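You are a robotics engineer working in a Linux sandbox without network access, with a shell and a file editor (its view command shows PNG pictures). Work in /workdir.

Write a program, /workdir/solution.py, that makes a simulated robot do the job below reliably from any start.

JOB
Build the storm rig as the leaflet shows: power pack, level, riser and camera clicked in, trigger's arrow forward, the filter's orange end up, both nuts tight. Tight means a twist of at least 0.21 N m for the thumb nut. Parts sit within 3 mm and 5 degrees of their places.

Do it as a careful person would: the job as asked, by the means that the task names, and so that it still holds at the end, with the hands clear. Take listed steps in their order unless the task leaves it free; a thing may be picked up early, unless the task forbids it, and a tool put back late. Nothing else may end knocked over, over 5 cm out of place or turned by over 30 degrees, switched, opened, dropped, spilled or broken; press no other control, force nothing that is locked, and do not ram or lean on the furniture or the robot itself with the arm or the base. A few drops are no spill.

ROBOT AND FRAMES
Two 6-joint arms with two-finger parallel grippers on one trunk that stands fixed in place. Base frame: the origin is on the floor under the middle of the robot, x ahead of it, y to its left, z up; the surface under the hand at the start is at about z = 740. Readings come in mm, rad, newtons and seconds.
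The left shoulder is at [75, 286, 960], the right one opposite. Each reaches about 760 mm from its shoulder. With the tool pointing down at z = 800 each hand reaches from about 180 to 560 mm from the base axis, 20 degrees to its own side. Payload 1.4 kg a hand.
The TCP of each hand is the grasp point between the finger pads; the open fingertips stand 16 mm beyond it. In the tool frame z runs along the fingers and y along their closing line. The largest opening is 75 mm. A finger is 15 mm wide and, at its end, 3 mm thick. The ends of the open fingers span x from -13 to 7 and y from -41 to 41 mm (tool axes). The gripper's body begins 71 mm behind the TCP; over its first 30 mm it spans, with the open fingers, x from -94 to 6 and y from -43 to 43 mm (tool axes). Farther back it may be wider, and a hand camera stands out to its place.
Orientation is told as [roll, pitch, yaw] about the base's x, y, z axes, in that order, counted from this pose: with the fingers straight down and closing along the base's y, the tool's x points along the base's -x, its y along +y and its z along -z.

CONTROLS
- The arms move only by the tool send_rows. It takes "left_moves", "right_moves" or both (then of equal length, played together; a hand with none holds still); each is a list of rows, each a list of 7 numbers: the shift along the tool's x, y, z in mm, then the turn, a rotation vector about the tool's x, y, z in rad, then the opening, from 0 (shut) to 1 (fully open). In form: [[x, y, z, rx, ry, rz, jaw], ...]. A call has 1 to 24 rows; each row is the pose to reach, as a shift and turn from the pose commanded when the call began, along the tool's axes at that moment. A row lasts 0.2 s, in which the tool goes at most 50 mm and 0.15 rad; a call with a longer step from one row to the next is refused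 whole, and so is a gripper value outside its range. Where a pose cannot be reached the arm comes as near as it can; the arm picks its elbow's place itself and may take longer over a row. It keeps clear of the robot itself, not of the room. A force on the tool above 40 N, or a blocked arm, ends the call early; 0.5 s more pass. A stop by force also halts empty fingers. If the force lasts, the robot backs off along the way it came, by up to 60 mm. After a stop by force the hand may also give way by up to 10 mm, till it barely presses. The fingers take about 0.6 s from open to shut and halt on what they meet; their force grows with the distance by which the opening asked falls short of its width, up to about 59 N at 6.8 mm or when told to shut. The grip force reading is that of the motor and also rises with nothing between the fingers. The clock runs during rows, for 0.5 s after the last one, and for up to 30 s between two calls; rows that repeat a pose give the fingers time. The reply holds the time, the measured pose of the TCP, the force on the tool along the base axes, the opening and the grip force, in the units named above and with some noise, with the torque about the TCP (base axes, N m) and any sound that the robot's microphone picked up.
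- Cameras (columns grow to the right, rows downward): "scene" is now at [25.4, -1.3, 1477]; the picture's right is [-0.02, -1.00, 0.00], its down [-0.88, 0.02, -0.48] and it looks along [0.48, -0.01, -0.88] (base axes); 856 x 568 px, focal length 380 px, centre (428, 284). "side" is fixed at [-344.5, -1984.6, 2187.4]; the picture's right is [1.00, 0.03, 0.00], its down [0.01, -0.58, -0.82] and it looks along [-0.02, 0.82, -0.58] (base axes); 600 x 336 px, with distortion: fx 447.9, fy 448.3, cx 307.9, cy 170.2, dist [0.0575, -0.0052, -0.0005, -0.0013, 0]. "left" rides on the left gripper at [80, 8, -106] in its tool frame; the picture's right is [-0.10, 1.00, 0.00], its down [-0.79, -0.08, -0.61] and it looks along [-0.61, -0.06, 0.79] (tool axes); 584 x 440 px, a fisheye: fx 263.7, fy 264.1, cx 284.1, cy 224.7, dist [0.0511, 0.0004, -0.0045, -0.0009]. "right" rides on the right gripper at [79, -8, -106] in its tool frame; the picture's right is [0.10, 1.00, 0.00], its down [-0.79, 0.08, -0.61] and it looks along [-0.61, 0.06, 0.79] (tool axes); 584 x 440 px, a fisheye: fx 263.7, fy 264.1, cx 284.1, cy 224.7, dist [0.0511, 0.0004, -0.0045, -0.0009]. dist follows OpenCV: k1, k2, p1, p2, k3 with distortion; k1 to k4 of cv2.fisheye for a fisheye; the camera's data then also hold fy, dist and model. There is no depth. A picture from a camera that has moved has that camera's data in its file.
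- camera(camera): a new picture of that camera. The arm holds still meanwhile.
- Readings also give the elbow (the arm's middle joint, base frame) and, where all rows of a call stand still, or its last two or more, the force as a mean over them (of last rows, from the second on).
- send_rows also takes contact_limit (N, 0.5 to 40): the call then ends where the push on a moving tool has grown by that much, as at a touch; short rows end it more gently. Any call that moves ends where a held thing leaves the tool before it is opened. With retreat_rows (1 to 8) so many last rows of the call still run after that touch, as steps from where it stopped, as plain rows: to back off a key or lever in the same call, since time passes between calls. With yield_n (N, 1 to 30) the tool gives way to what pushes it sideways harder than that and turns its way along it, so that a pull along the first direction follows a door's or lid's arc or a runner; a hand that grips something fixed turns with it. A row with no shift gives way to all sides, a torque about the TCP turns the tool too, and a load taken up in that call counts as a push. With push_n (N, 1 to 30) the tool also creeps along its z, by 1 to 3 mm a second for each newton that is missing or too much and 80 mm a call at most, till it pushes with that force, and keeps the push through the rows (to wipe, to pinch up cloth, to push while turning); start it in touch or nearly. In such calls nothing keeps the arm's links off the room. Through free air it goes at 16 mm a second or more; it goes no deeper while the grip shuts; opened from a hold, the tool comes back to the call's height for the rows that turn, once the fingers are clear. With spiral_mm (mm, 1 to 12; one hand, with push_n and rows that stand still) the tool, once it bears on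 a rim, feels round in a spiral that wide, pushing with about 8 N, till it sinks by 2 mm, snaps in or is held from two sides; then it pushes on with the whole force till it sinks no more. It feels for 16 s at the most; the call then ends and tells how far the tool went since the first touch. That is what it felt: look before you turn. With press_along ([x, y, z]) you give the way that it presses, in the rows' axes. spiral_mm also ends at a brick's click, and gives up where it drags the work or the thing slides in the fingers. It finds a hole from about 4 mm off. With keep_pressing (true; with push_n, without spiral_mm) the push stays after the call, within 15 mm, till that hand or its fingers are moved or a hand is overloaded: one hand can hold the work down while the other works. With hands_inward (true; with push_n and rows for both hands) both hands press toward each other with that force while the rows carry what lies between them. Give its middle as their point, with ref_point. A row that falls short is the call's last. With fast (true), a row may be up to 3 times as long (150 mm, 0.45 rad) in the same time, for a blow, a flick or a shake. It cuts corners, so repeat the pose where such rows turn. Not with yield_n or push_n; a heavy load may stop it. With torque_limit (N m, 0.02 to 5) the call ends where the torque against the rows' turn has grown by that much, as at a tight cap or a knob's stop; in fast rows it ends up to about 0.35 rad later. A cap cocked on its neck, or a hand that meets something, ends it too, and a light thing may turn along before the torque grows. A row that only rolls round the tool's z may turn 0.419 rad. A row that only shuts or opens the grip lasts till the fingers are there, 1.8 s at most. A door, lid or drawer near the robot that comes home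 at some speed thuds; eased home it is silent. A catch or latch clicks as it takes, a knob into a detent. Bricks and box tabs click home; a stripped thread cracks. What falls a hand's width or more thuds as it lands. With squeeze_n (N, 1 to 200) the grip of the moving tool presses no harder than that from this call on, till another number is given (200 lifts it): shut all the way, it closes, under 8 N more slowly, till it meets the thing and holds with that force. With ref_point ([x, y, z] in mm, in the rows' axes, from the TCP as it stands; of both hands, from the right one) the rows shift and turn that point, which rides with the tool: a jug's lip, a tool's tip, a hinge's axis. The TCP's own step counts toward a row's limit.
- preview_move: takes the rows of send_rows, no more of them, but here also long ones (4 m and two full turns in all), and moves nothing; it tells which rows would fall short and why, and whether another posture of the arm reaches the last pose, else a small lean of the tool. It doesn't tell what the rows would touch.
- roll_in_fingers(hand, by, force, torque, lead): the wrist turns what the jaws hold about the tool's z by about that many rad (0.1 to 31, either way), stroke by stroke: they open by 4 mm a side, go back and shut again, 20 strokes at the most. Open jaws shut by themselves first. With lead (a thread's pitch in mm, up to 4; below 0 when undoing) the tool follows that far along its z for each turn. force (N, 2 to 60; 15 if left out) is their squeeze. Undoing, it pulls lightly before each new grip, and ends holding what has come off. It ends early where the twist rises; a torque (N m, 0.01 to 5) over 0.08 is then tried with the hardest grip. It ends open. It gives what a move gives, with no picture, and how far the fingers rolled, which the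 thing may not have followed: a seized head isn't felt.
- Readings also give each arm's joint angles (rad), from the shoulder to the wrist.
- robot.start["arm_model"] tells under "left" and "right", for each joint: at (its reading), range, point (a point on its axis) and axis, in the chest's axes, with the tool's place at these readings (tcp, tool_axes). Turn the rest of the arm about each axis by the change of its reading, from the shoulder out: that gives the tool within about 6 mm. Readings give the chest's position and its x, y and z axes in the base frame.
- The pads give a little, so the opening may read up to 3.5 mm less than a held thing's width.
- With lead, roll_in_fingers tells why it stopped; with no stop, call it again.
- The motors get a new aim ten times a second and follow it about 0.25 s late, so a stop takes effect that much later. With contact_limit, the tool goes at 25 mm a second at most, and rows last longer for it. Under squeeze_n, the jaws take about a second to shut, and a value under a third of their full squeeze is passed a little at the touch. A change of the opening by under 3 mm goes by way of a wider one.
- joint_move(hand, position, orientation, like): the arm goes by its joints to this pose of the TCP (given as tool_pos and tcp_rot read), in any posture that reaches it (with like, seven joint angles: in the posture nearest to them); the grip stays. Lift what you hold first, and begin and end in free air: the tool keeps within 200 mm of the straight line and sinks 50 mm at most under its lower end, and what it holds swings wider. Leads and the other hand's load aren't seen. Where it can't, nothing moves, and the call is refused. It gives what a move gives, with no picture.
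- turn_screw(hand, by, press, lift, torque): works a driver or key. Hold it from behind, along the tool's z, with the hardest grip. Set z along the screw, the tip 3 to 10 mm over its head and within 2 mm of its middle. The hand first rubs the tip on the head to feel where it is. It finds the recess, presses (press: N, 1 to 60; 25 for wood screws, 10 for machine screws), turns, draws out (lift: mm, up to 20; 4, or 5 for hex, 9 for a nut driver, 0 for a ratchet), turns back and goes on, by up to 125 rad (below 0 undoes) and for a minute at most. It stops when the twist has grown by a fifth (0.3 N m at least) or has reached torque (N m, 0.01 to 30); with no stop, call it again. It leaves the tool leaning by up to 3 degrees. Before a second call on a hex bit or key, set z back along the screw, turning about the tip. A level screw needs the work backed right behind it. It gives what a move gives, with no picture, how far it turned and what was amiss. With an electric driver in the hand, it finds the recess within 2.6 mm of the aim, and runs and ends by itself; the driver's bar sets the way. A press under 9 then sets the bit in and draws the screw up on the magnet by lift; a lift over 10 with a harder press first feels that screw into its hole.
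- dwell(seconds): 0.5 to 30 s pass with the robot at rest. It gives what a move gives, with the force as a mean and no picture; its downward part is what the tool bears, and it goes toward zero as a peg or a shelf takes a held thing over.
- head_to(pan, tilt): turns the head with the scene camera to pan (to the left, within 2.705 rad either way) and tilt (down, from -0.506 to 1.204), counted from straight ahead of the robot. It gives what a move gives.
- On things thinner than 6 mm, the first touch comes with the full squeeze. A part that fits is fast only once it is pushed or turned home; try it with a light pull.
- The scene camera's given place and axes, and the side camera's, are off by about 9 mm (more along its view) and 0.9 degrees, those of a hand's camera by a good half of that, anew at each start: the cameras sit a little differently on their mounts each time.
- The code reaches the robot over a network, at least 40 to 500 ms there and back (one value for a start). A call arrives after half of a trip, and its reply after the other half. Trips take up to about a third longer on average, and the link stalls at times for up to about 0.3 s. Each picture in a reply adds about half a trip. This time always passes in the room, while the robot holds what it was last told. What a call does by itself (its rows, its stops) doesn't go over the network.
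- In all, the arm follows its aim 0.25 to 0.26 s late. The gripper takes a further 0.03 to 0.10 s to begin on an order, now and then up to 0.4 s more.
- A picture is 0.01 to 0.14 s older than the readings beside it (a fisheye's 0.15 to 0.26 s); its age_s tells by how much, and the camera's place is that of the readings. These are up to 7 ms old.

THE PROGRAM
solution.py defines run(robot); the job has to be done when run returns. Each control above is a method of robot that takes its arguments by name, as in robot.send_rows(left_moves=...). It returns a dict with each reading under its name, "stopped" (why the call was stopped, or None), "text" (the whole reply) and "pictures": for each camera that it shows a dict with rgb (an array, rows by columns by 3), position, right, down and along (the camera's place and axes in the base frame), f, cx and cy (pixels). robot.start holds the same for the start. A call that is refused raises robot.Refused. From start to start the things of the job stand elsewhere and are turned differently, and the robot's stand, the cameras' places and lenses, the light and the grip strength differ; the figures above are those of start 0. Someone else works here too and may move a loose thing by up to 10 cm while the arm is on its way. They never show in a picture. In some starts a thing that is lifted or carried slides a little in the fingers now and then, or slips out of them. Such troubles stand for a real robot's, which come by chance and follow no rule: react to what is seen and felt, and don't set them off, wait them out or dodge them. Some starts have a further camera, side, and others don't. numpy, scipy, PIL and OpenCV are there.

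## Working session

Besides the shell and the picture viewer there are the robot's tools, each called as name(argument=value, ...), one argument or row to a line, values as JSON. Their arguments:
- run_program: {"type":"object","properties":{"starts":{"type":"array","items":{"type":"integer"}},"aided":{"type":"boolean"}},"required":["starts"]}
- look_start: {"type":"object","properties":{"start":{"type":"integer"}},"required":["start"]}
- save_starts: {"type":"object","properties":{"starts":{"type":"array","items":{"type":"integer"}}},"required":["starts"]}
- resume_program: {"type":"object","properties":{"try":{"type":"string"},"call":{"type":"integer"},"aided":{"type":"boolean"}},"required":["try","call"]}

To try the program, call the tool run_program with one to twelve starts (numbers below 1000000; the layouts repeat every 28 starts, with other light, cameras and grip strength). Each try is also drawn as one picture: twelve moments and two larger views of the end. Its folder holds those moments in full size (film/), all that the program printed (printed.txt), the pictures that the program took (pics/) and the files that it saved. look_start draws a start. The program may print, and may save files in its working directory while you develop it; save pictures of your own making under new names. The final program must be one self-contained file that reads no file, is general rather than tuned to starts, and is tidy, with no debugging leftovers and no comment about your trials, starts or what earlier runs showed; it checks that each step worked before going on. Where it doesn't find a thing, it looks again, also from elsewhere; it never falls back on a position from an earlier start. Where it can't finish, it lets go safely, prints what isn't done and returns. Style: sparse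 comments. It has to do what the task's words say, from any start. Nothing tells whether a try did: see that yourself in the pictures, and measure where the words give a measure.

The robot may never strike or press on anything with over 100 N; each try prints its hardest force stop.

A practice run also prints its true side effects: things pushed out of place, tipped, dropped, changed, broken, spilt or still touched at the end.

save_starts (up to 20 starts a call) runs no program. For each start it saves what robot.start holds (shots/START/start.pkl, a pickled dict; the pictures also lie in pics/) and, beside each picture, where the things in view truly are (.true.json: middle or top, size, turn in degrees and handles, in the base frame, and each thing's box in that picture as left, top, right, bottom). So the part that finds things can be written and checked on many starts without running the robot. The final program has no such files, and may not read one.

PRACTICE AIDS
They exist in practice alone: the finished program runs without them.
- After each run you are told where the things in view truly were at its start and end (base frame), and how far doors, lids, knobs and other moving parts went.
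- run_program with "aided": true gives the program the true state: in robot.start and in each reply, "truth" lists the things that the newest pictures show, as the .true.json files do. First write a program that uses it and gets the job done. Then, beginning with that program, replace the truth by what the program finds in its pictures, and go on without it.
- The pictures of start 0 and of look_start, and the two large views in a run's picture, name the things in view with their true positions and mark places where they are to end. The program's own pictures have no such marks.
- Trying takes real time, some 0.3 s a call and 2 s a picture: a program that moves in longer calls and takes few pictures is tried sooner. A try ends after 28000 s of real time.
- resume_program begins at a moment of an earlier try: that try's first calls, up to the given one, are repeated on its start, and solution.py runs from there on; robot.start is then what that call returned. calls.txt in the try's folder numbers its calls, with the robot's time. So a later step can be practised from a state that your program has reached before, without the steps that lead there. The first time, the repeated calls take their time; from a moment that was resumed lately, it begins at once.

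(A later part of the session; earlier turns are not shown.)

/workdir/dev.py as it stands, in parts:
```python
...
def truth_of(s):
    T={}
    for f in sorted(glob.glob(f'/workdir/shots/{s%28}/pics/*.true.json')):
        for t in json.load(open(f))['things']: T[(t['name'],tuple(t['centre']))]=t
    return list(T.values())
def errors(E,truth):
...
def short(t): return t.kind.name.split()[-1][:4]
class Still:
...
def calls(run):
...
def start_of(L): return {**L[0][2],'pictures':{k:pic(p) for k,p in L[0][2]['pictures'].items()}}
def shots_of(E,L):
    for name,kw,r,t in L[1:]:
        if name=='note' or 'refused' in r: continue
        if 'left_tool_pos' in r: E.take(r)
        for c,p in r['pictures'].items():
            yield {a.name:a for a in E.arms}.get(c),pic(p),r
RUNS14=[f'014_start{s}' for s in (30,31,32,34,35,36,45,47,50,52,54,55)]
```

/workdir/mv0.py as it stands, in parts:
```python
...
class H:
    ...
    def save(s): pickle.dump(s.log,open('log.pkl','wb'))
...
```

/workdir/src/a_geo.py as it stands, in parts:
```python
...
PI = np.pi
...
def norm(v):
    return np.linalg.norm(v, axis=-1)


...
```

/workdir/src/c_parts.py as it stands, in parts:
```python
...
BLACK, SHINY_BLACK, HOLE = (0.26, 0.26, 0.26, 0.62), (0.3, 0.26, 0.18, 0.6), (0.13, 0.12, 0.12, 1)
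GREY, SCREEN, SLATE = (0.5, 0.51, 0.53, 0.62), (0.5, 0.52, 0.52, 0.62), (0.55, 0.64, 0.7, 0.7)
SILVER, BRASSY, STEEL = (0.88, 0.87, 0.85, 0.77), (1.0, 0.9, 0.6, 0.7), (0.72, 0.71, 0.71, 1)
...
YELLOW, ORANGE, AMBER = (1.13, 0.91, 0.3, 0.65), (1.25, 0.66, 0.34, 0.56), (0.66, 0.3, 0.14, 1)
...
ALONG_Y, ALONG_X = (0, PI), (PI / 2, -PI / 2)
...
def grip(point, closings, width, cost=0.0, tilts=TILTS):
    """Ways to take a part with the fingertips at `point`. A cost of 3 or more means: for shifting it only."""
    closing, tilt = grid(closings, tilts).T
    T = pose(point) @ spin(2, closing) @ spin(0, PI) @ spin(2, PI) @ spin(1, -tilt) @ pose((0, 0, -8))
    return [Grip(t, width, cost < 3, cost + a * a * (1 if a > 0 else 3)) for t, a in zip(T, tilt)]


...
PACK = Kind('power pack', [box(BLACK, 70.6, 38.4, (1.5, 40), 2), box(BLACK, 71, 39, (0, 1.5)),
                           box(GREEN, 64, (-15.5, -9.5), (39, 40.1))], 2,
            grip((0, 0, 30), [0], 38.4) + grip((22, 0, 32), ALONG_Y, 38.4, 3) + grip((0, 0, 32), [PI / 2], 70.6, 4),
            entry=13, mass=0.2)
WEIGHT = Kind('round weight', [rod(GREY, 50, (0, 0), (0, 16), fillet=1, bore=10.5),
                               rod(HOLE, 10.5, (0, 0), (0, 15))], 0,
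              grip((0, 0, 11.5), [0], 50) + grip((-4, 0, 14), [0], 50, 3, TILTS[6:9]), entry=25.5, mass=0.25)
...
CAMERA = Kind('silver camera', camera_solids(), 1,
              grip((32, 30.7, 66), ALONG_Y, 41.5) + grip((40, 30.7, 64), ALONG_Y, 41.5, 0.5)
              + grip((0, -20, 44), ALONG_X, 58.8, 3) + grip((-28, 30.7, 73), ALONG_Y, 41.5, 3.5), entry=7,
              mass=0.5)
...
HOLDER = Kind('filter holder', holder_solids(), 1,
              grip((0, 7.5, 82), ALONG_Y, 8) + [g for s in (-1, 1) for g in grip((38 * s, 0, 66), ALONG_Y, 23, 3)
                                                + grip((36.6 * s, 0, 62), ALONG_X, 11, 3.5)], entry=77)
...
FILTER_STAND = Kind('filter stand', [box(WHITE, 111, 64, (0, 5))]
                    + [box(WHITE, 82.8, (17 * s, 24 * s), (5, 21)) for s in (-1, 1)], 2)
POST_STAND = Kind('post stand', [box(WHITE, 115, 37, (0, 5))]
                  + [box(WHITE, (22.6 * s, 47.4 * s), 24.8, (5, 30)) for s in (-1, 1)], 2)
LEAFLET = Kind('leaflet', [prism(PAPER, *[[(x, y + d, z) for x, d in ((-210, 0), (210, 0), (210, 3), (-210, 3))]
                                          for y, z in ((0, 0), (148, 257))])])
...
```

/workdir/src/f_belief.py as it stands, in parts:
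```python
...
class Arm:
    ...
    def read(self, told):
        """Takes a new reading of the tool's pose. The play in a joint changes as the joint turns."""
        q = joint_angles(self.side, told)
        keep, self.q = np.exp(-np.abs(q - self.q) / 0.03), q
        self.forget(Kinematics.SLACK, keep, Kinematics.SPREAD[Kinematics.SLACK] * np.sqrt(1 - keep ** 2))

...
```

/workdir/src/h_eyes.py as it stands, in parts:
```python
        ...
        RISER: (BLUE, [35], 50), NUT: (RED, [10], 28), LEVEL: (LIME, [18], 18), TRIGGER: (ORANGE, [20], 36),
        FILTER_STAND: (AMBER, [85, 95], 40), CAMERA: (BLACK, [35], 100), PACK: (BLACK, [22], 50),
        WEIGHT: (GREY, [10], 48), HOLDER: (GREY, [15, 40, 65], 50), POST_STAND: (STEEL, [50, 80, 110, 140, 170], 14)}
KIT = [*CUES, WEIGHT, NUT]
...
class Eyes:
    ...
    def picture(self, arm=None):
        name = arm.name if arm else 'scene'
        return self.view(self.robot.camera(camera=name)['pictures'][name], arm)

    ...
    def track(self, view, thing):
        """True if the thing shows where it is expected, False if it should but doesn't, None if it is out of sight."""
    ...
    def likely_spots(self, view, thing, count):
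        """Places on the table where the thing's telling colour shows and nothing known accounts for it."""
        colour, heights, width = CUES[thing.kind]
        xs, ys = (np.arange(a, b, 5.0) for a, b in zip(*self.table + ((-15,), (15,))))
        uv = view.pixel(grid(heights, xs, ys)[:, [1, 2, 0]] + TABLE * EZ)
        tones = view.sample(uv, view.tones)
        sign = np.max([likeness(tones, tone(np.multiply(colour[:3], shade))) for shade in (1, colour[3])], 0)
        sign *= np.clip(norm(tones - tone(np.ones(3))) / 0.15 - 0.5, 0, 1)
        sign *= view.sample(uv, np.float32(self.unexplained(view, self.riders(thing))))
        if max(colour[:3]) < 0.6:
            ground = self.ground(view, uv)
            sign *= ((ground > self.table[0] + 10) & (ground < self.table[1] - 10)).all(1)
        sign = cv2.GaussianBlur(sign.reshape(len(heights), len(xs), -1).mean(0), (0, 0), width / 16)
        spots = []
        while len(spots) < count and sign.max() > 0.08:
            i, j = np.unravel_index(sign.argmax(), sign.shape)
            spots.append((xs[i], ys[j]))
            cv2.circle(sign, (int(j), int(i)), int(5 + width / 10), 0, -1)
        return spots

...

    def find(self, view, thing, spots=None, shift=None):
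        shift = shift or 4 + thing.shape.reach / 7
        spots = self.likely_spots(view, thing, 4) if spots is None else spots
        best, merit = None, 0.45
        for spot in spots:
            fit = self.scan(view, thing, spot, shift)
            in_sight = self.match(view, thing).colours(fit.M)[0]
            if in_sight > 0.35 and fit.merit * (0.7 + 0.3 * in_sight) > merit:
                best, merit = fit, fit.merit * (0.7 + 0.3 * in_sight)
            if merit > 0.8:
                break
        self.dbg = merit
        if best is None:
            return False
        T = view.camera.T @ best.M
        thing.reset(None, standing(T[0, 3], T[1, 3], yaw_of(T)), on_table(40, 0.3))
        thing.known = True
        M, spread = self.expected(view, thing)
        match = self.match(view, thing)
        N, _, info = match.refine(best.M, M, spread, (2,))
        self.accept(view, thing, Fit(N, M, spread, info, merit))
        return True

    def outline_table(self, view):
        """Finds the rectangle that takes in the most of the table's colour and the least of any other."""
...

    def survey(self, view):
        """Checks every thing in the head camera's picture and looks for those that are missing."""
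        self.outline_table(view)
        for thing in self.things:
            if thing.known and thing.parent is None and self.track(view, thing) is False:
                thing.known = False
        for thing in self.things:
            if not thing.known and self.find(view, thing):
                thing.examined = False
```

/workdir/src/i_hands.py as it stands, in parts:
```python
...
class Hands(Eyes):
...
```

View /workdir/tmp/m2.png

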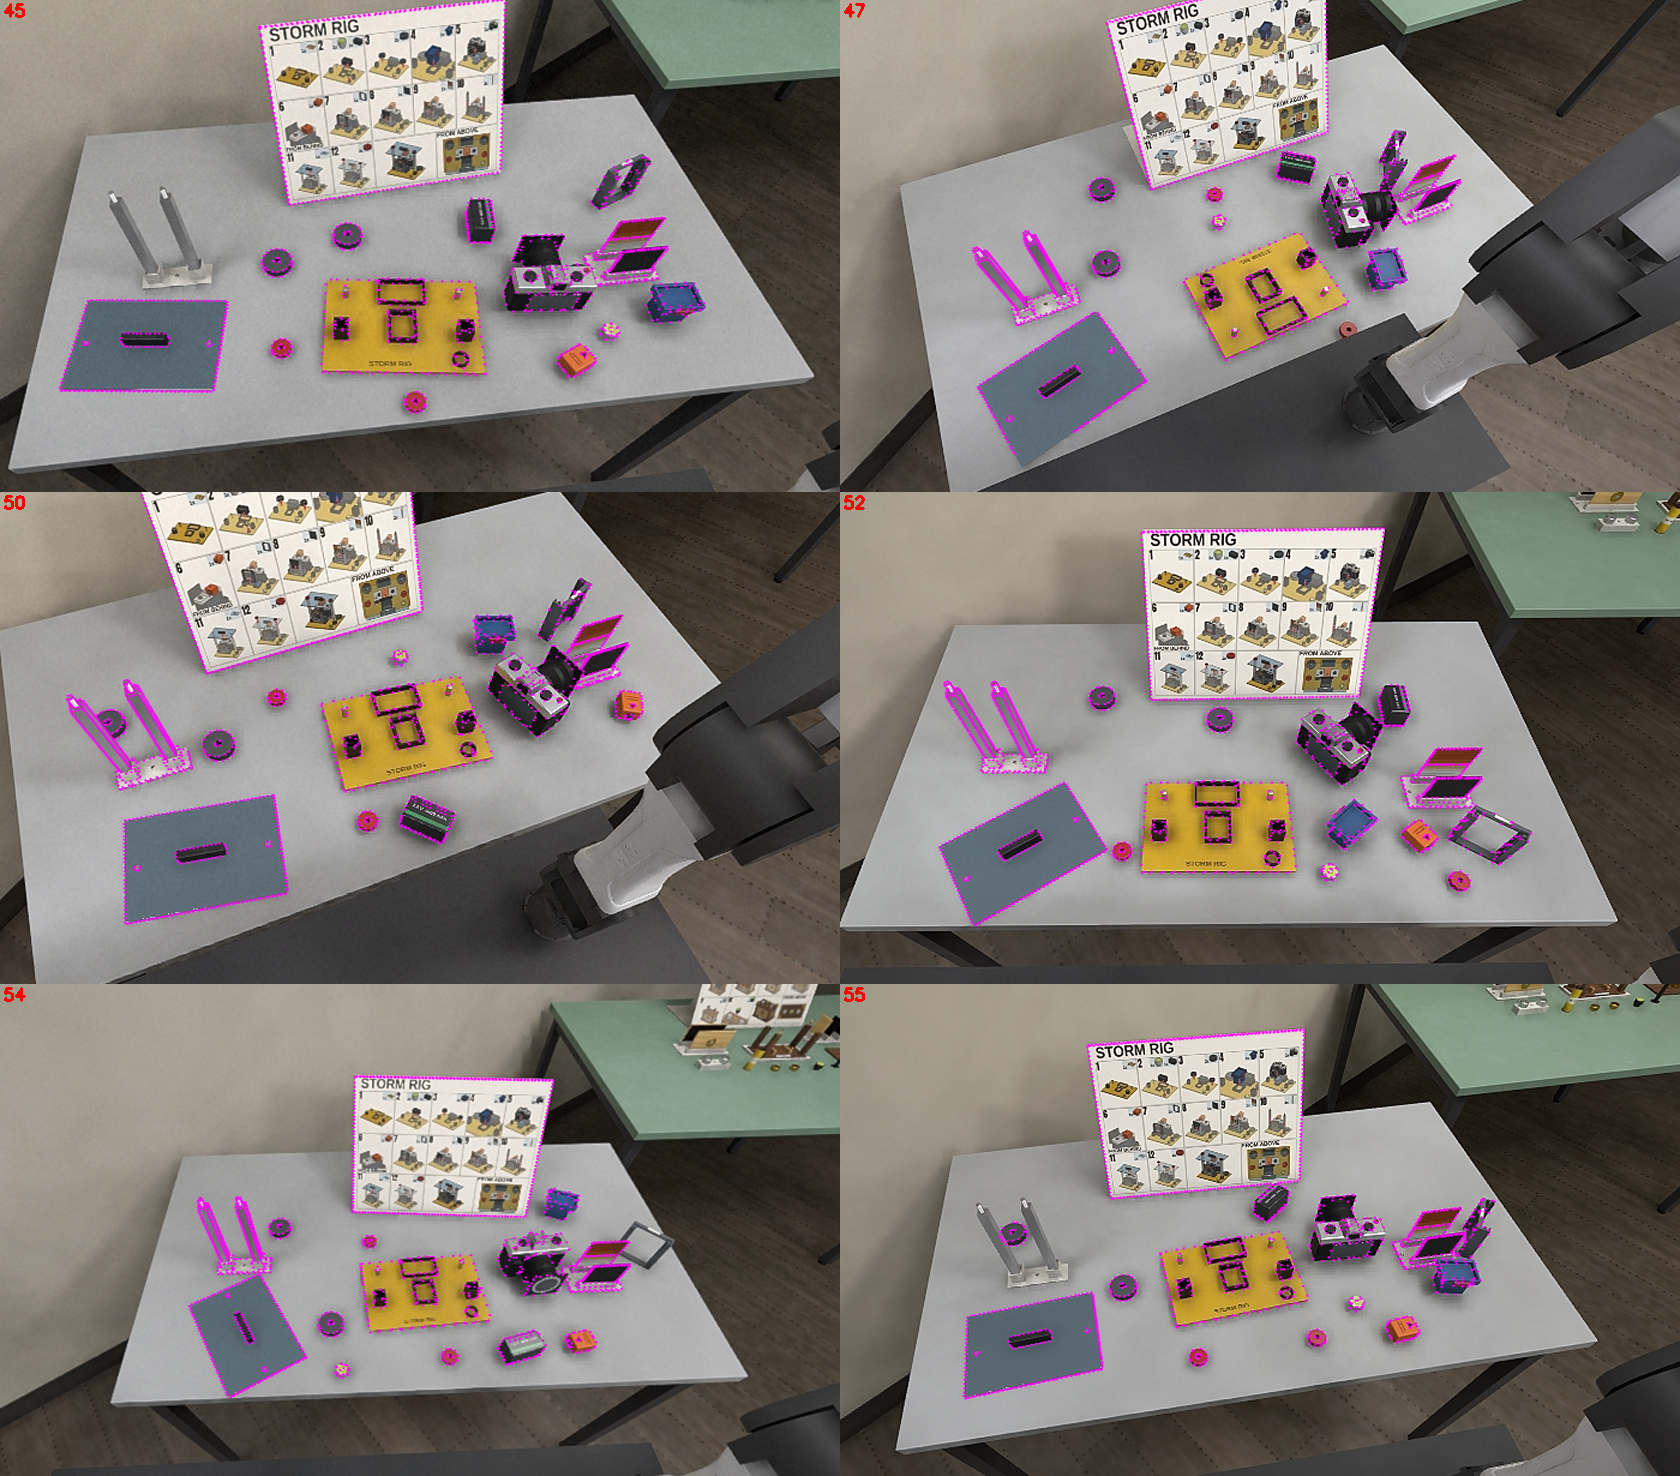

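```bash
cd /workdir && python - <<'EOF'
s=open('src/h_eyes.py').read()
s=s.replace('''        FILTER_STAND: (AMBER, [85, 95], 40), CAMERA: (BLACK, [35], 100), PACK: (BLACK, [22], 50),
        WEIGHT: (GREY, [10], 48), HOLDER: (GREY, [15, 40, 65], 50), POST_STAND: (STEEL, [50, 80, 110, 140, 170], 14)}''',
'''        FILTER_STAND: (AMBER, [85, 95], 40), CAMERA: (BLACK, [35], 100), POST_STAND: (STEEL, [40, 70, 100, 130], 14),
        PACK: (BLACK, [22], 50), WEIGHT: (GREY, [10], 48), HOLDER: (GREY, [10, 25, 45, 65], 50)}''')
s=s.replace("if max(colour[:3]) < 0.6:","if np.ptp(colour[:3]) < 0.05:")
s=s.replace("def find(self, view, thing, spots=None, shift=None):","def find(self, view, thing, merit, spots=None, shift=None):").replace("self.likely_spots(view, thing, 4)","self.likely_spots(view, thing, 5)").replace("best, merit = None, 0.45","best = None")
a=s.index("    def survey(")
s=s[:a]+'''    def find_missing(self, view, merits=(0.62, 0.48)):
        for merit in merits:
            for thing in self.things:
                if not thing.known and self.find(view, thing, merit):
                    thing.examined = False
                    if thing.kind is LEAFLET and view.camera is self.head:
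                        self.outline_table(view)

    def survey(self):
        """Checks every thing with the head camera and looks for those that are missing."""
        view = self.picture()
        self.outline_table(view)
        for thing in self.things:
            if thing.known and thing.parent is None and self.track(view, thing) is False:
                thing.known = False
        self.find_missing(view)


'''
open('src/h_eyes.py','w').write(s)
s=open('src/c_parts.py').read()
s=s.replace('''(39, 40.1))], 2,
            grip((0, 0, 30), [0], 38.4) + grip((22, 0, 32), ALONG_Y, 38.4, 3) + grip((0, 0, 32), [PI / 2], 70.6, 4),
            entry=13, mass=0.2)''','''(39, 40.1))], 1,
            grip((0, 0, 30), ALONG_Y, 38.4) + grip((0, 0, 32), ALONG_X, 70.6, 4)
            + [g for s in (-1, 1) for g in grip((22 * s, 0, 32), ALONG_Y, 38.4, 3)], entry=13, mass=0.2)''')
open('src/c_parts.py','w').write(s)
EOF
cat > tmp/surv.py <<'EOF'
exec(open('dev.py').read())
ims=[]
for run in RUNS14[int(sys.argv[1]):int(sys.argv[2])]:
    s=int(run[9:]); L=calls(run); E=Hands(Still(start_of(L)))
    arm,p,r=next(shots_of(E,L)); tr=truth_of(s); E.picture=lambda:E.view(p); o=[]
    _f=E.find
    def find(v,t,*a,**k):
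        x=_f(v,t,*a,**k)
        if E.dbg<.7: o.append(f'{short(t)}{E.dbg:.2f}'+'!'*(not x))
        return x
    E.find=find
    t0=time.time(); E.survey()
    er=errors(E,tr); 
    print(s,f'{time.time()-t0:.1f}s',E.table.ravel(),' '.join(o),'  bad:',[(short(t),e if e is None else e.round()) for t,e in er.items() if e is None or norm(e[:2])>30 or abs(e[3])>15])
EOF
python tmp/surv.py 0 6 1 > tmp/o1.txt 2>&1 & python tmp/surv.py 6 12 2 > tmp/o2.txt 2>&1; wait; cat tmp/o1.txt tmp/o2.txt; cat tmp/f.py | head -30; python - <<'EOF'
exec(open('/workdir/dev.py').read())
for run in ('009_start12','010_start14','011_start0','012_start0'):
    try: print(run, open(f'/workdir/runs/{run}/calls.txt').read()[:700])
    except Exception as e: print(e)
EOF
```

```text
30 20.0s [ 240. -688.  920.  496.] trig0.62! weig0.62! weig0.48!   bad: [('weig', None)]
31 9.5s [ 232. -792.  920.  392.]    bad: []
32 14.3s [ 176. -640.  880.  544.] trig0.69   bad: []
34 14.5s [ 240. -600.  928.  584.] stan0.62! weig0.62! weig0.48!   bad: [('weig', None)]
35 13.3s [ 288. -696.  968.  488.]    bad: []
36 16.3s [ 120. -648.  840.  536.] leve0.65   bad: []
45 10.8s [ 280. -760.  960.  424.]    bad: []
47 12.2s [ 120. -872.  816.  304.] nut0.62! trig0.62! stan0.70 nut0.48! trig0.48!   bad: [('nut', None), ('trig', None)]
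50 14.9s [ 200. -848.  888.  336.] stan0.62! stan0.67   bad: []
52 8.7s [ 240. -648.  920.  536.] stan0.69   bad: []
54 18.9s [ 296. -744.  984.  440.] pack0.62! hold0.62! pack0.51   bad: []
55 10.8s [ 296. -760.  976.  424.]    bad: []
import sys; sys.path.insert(0,'.')
from vis import *
import glob
tl=np.array([754.5,106.5,997]);tr=np.array([793.6,-306.3,997])
u=(tr-tl)/np.linalg.norm(tr-tl); back=np.array([-u[1],u[0],0]); up=0.5*back+np.array([0,0,.866]); a=tl-297*up
fs=sorted(glob.glob('runs/004_start0/pics/0*_right.png'))[1:]
k=0;rows=[]
for v in (225,140,60):
    row=[]
    for s in (380,295,210,125,45):
        p=load(fs[k][:-4]);k+=1
        row.append(rect(p,a+u*(s-55)+up*(v+45),u,-up,110,110,5))
    rows.append(row[::-1])
Image.fromarray(np.vstack([np.hstack(r[:3]) for r in rows])).save('tmp/m.png')
Image.fromarray(np.vstack([np.hstack(r[3:]) for r in rows])).save('tmp/m2.png')
009_start12 1 2.1 s joint_move
2 4.4 s send_rows
3 4.6 s camera
4 7.5 s send_rows
5 8.9 s send_rows
6 10.2 s send_rows
7 10.4 s camera
8 12.4 s send_rows
9 12.6 s camera
10 14.4 s send_rows
11 14.7 s camera
12 16.5 s dwell
13 19.4 s send_rows
14 19.6 s camera
15 21.5 s send_rows
16 23.8 s send_rows
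17 24.0 s camera

010_start14 1 2.1 s joint_move
2 3.6 s head_to
3 5.7 s joint_move
4 6.0 s camera
5 8.6 s joint_move
6 12.5 s send_rows
7 14.7 s send_rows
8 15.1 s camera
9 17.2 s send_rows
10 17.5 s camera
11 19.8 s joint_move
12 20.2 s camera

011_start0 1 2.0 s joint_move
2 3.3 s head_to
3 4.8 s joint_move
4 5.0 s camera
5 6.9 s joint_move
6 7.1 s camera
7 9.0 s joint_move
8 9.2 s camera
9 10.6 s joint_move
10 14.1 s send_rows
11 16.4 s send_rows
12 18.0 s send_rows
13 19.7 s joint_move
14 19.8 s camera
15 21.6 s joint_move
16 21.8 s camera
17 23.8 s joint_move
18 24.0 s camera

012_start0 1 2.0 s joint_move
2 3.1 s joint_move
3 3.3 s preview_move
4 3.4 s preview_move
5 3.6 s preview_move
6 3.8 s preview_move
7 3.9 s preview_move
8 4.1 s preview_move
9 4.3 s preview_move
10 4.5 s preview_move
11 4.6 s preview_move
12 4.8 s preview_move
13 5.0 s preview_move
14 5.2 s preview_move
15 5.4 s preview_move
16 5.6 s preview_move
17 5.8 s preview_move
18 6.0 s preview_move
19 6.1 s preview_move
20 6.3 s preview_move
21 6.5 s preview_move
22 6.7 s preview_move
23 6.8 s preview_move
24 7.0 s preview_move
25 7.2 s preview_move
26 7.4 s preview_move
27 7.5 s preview_move
28 7.7 s preview_move
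29 7.9 s preview_move
30 8.1 s preview_move
31 8.2 s preview_move
32 8.4 s preview_move
33 8.5 s 
```

```bash
cd /workdir && python tmp/f.py && python - <<'EOF'
from PIL import Image
a=Image.open('/workdir/tmp/m.png'); b=Image.open('/workdir/tmp/m2.png'); print(a.size,b.size)
im=Image.new('RGB',(1650,1100)); im.paste(a.crop((550,0,1650,550)),(0,0)); im.paste(a.crop((0,550,1100,1100)),(0,550)); im.paste(b.crop((0,1100,550,1650)),(1100,0)); im.paste(b.crop((550,1100,1100,1650)),(1100,550)); im.save('/workdir/tmp/m.png')
EOF
```

```text
(1650, 1650) (1100, 1650)
```

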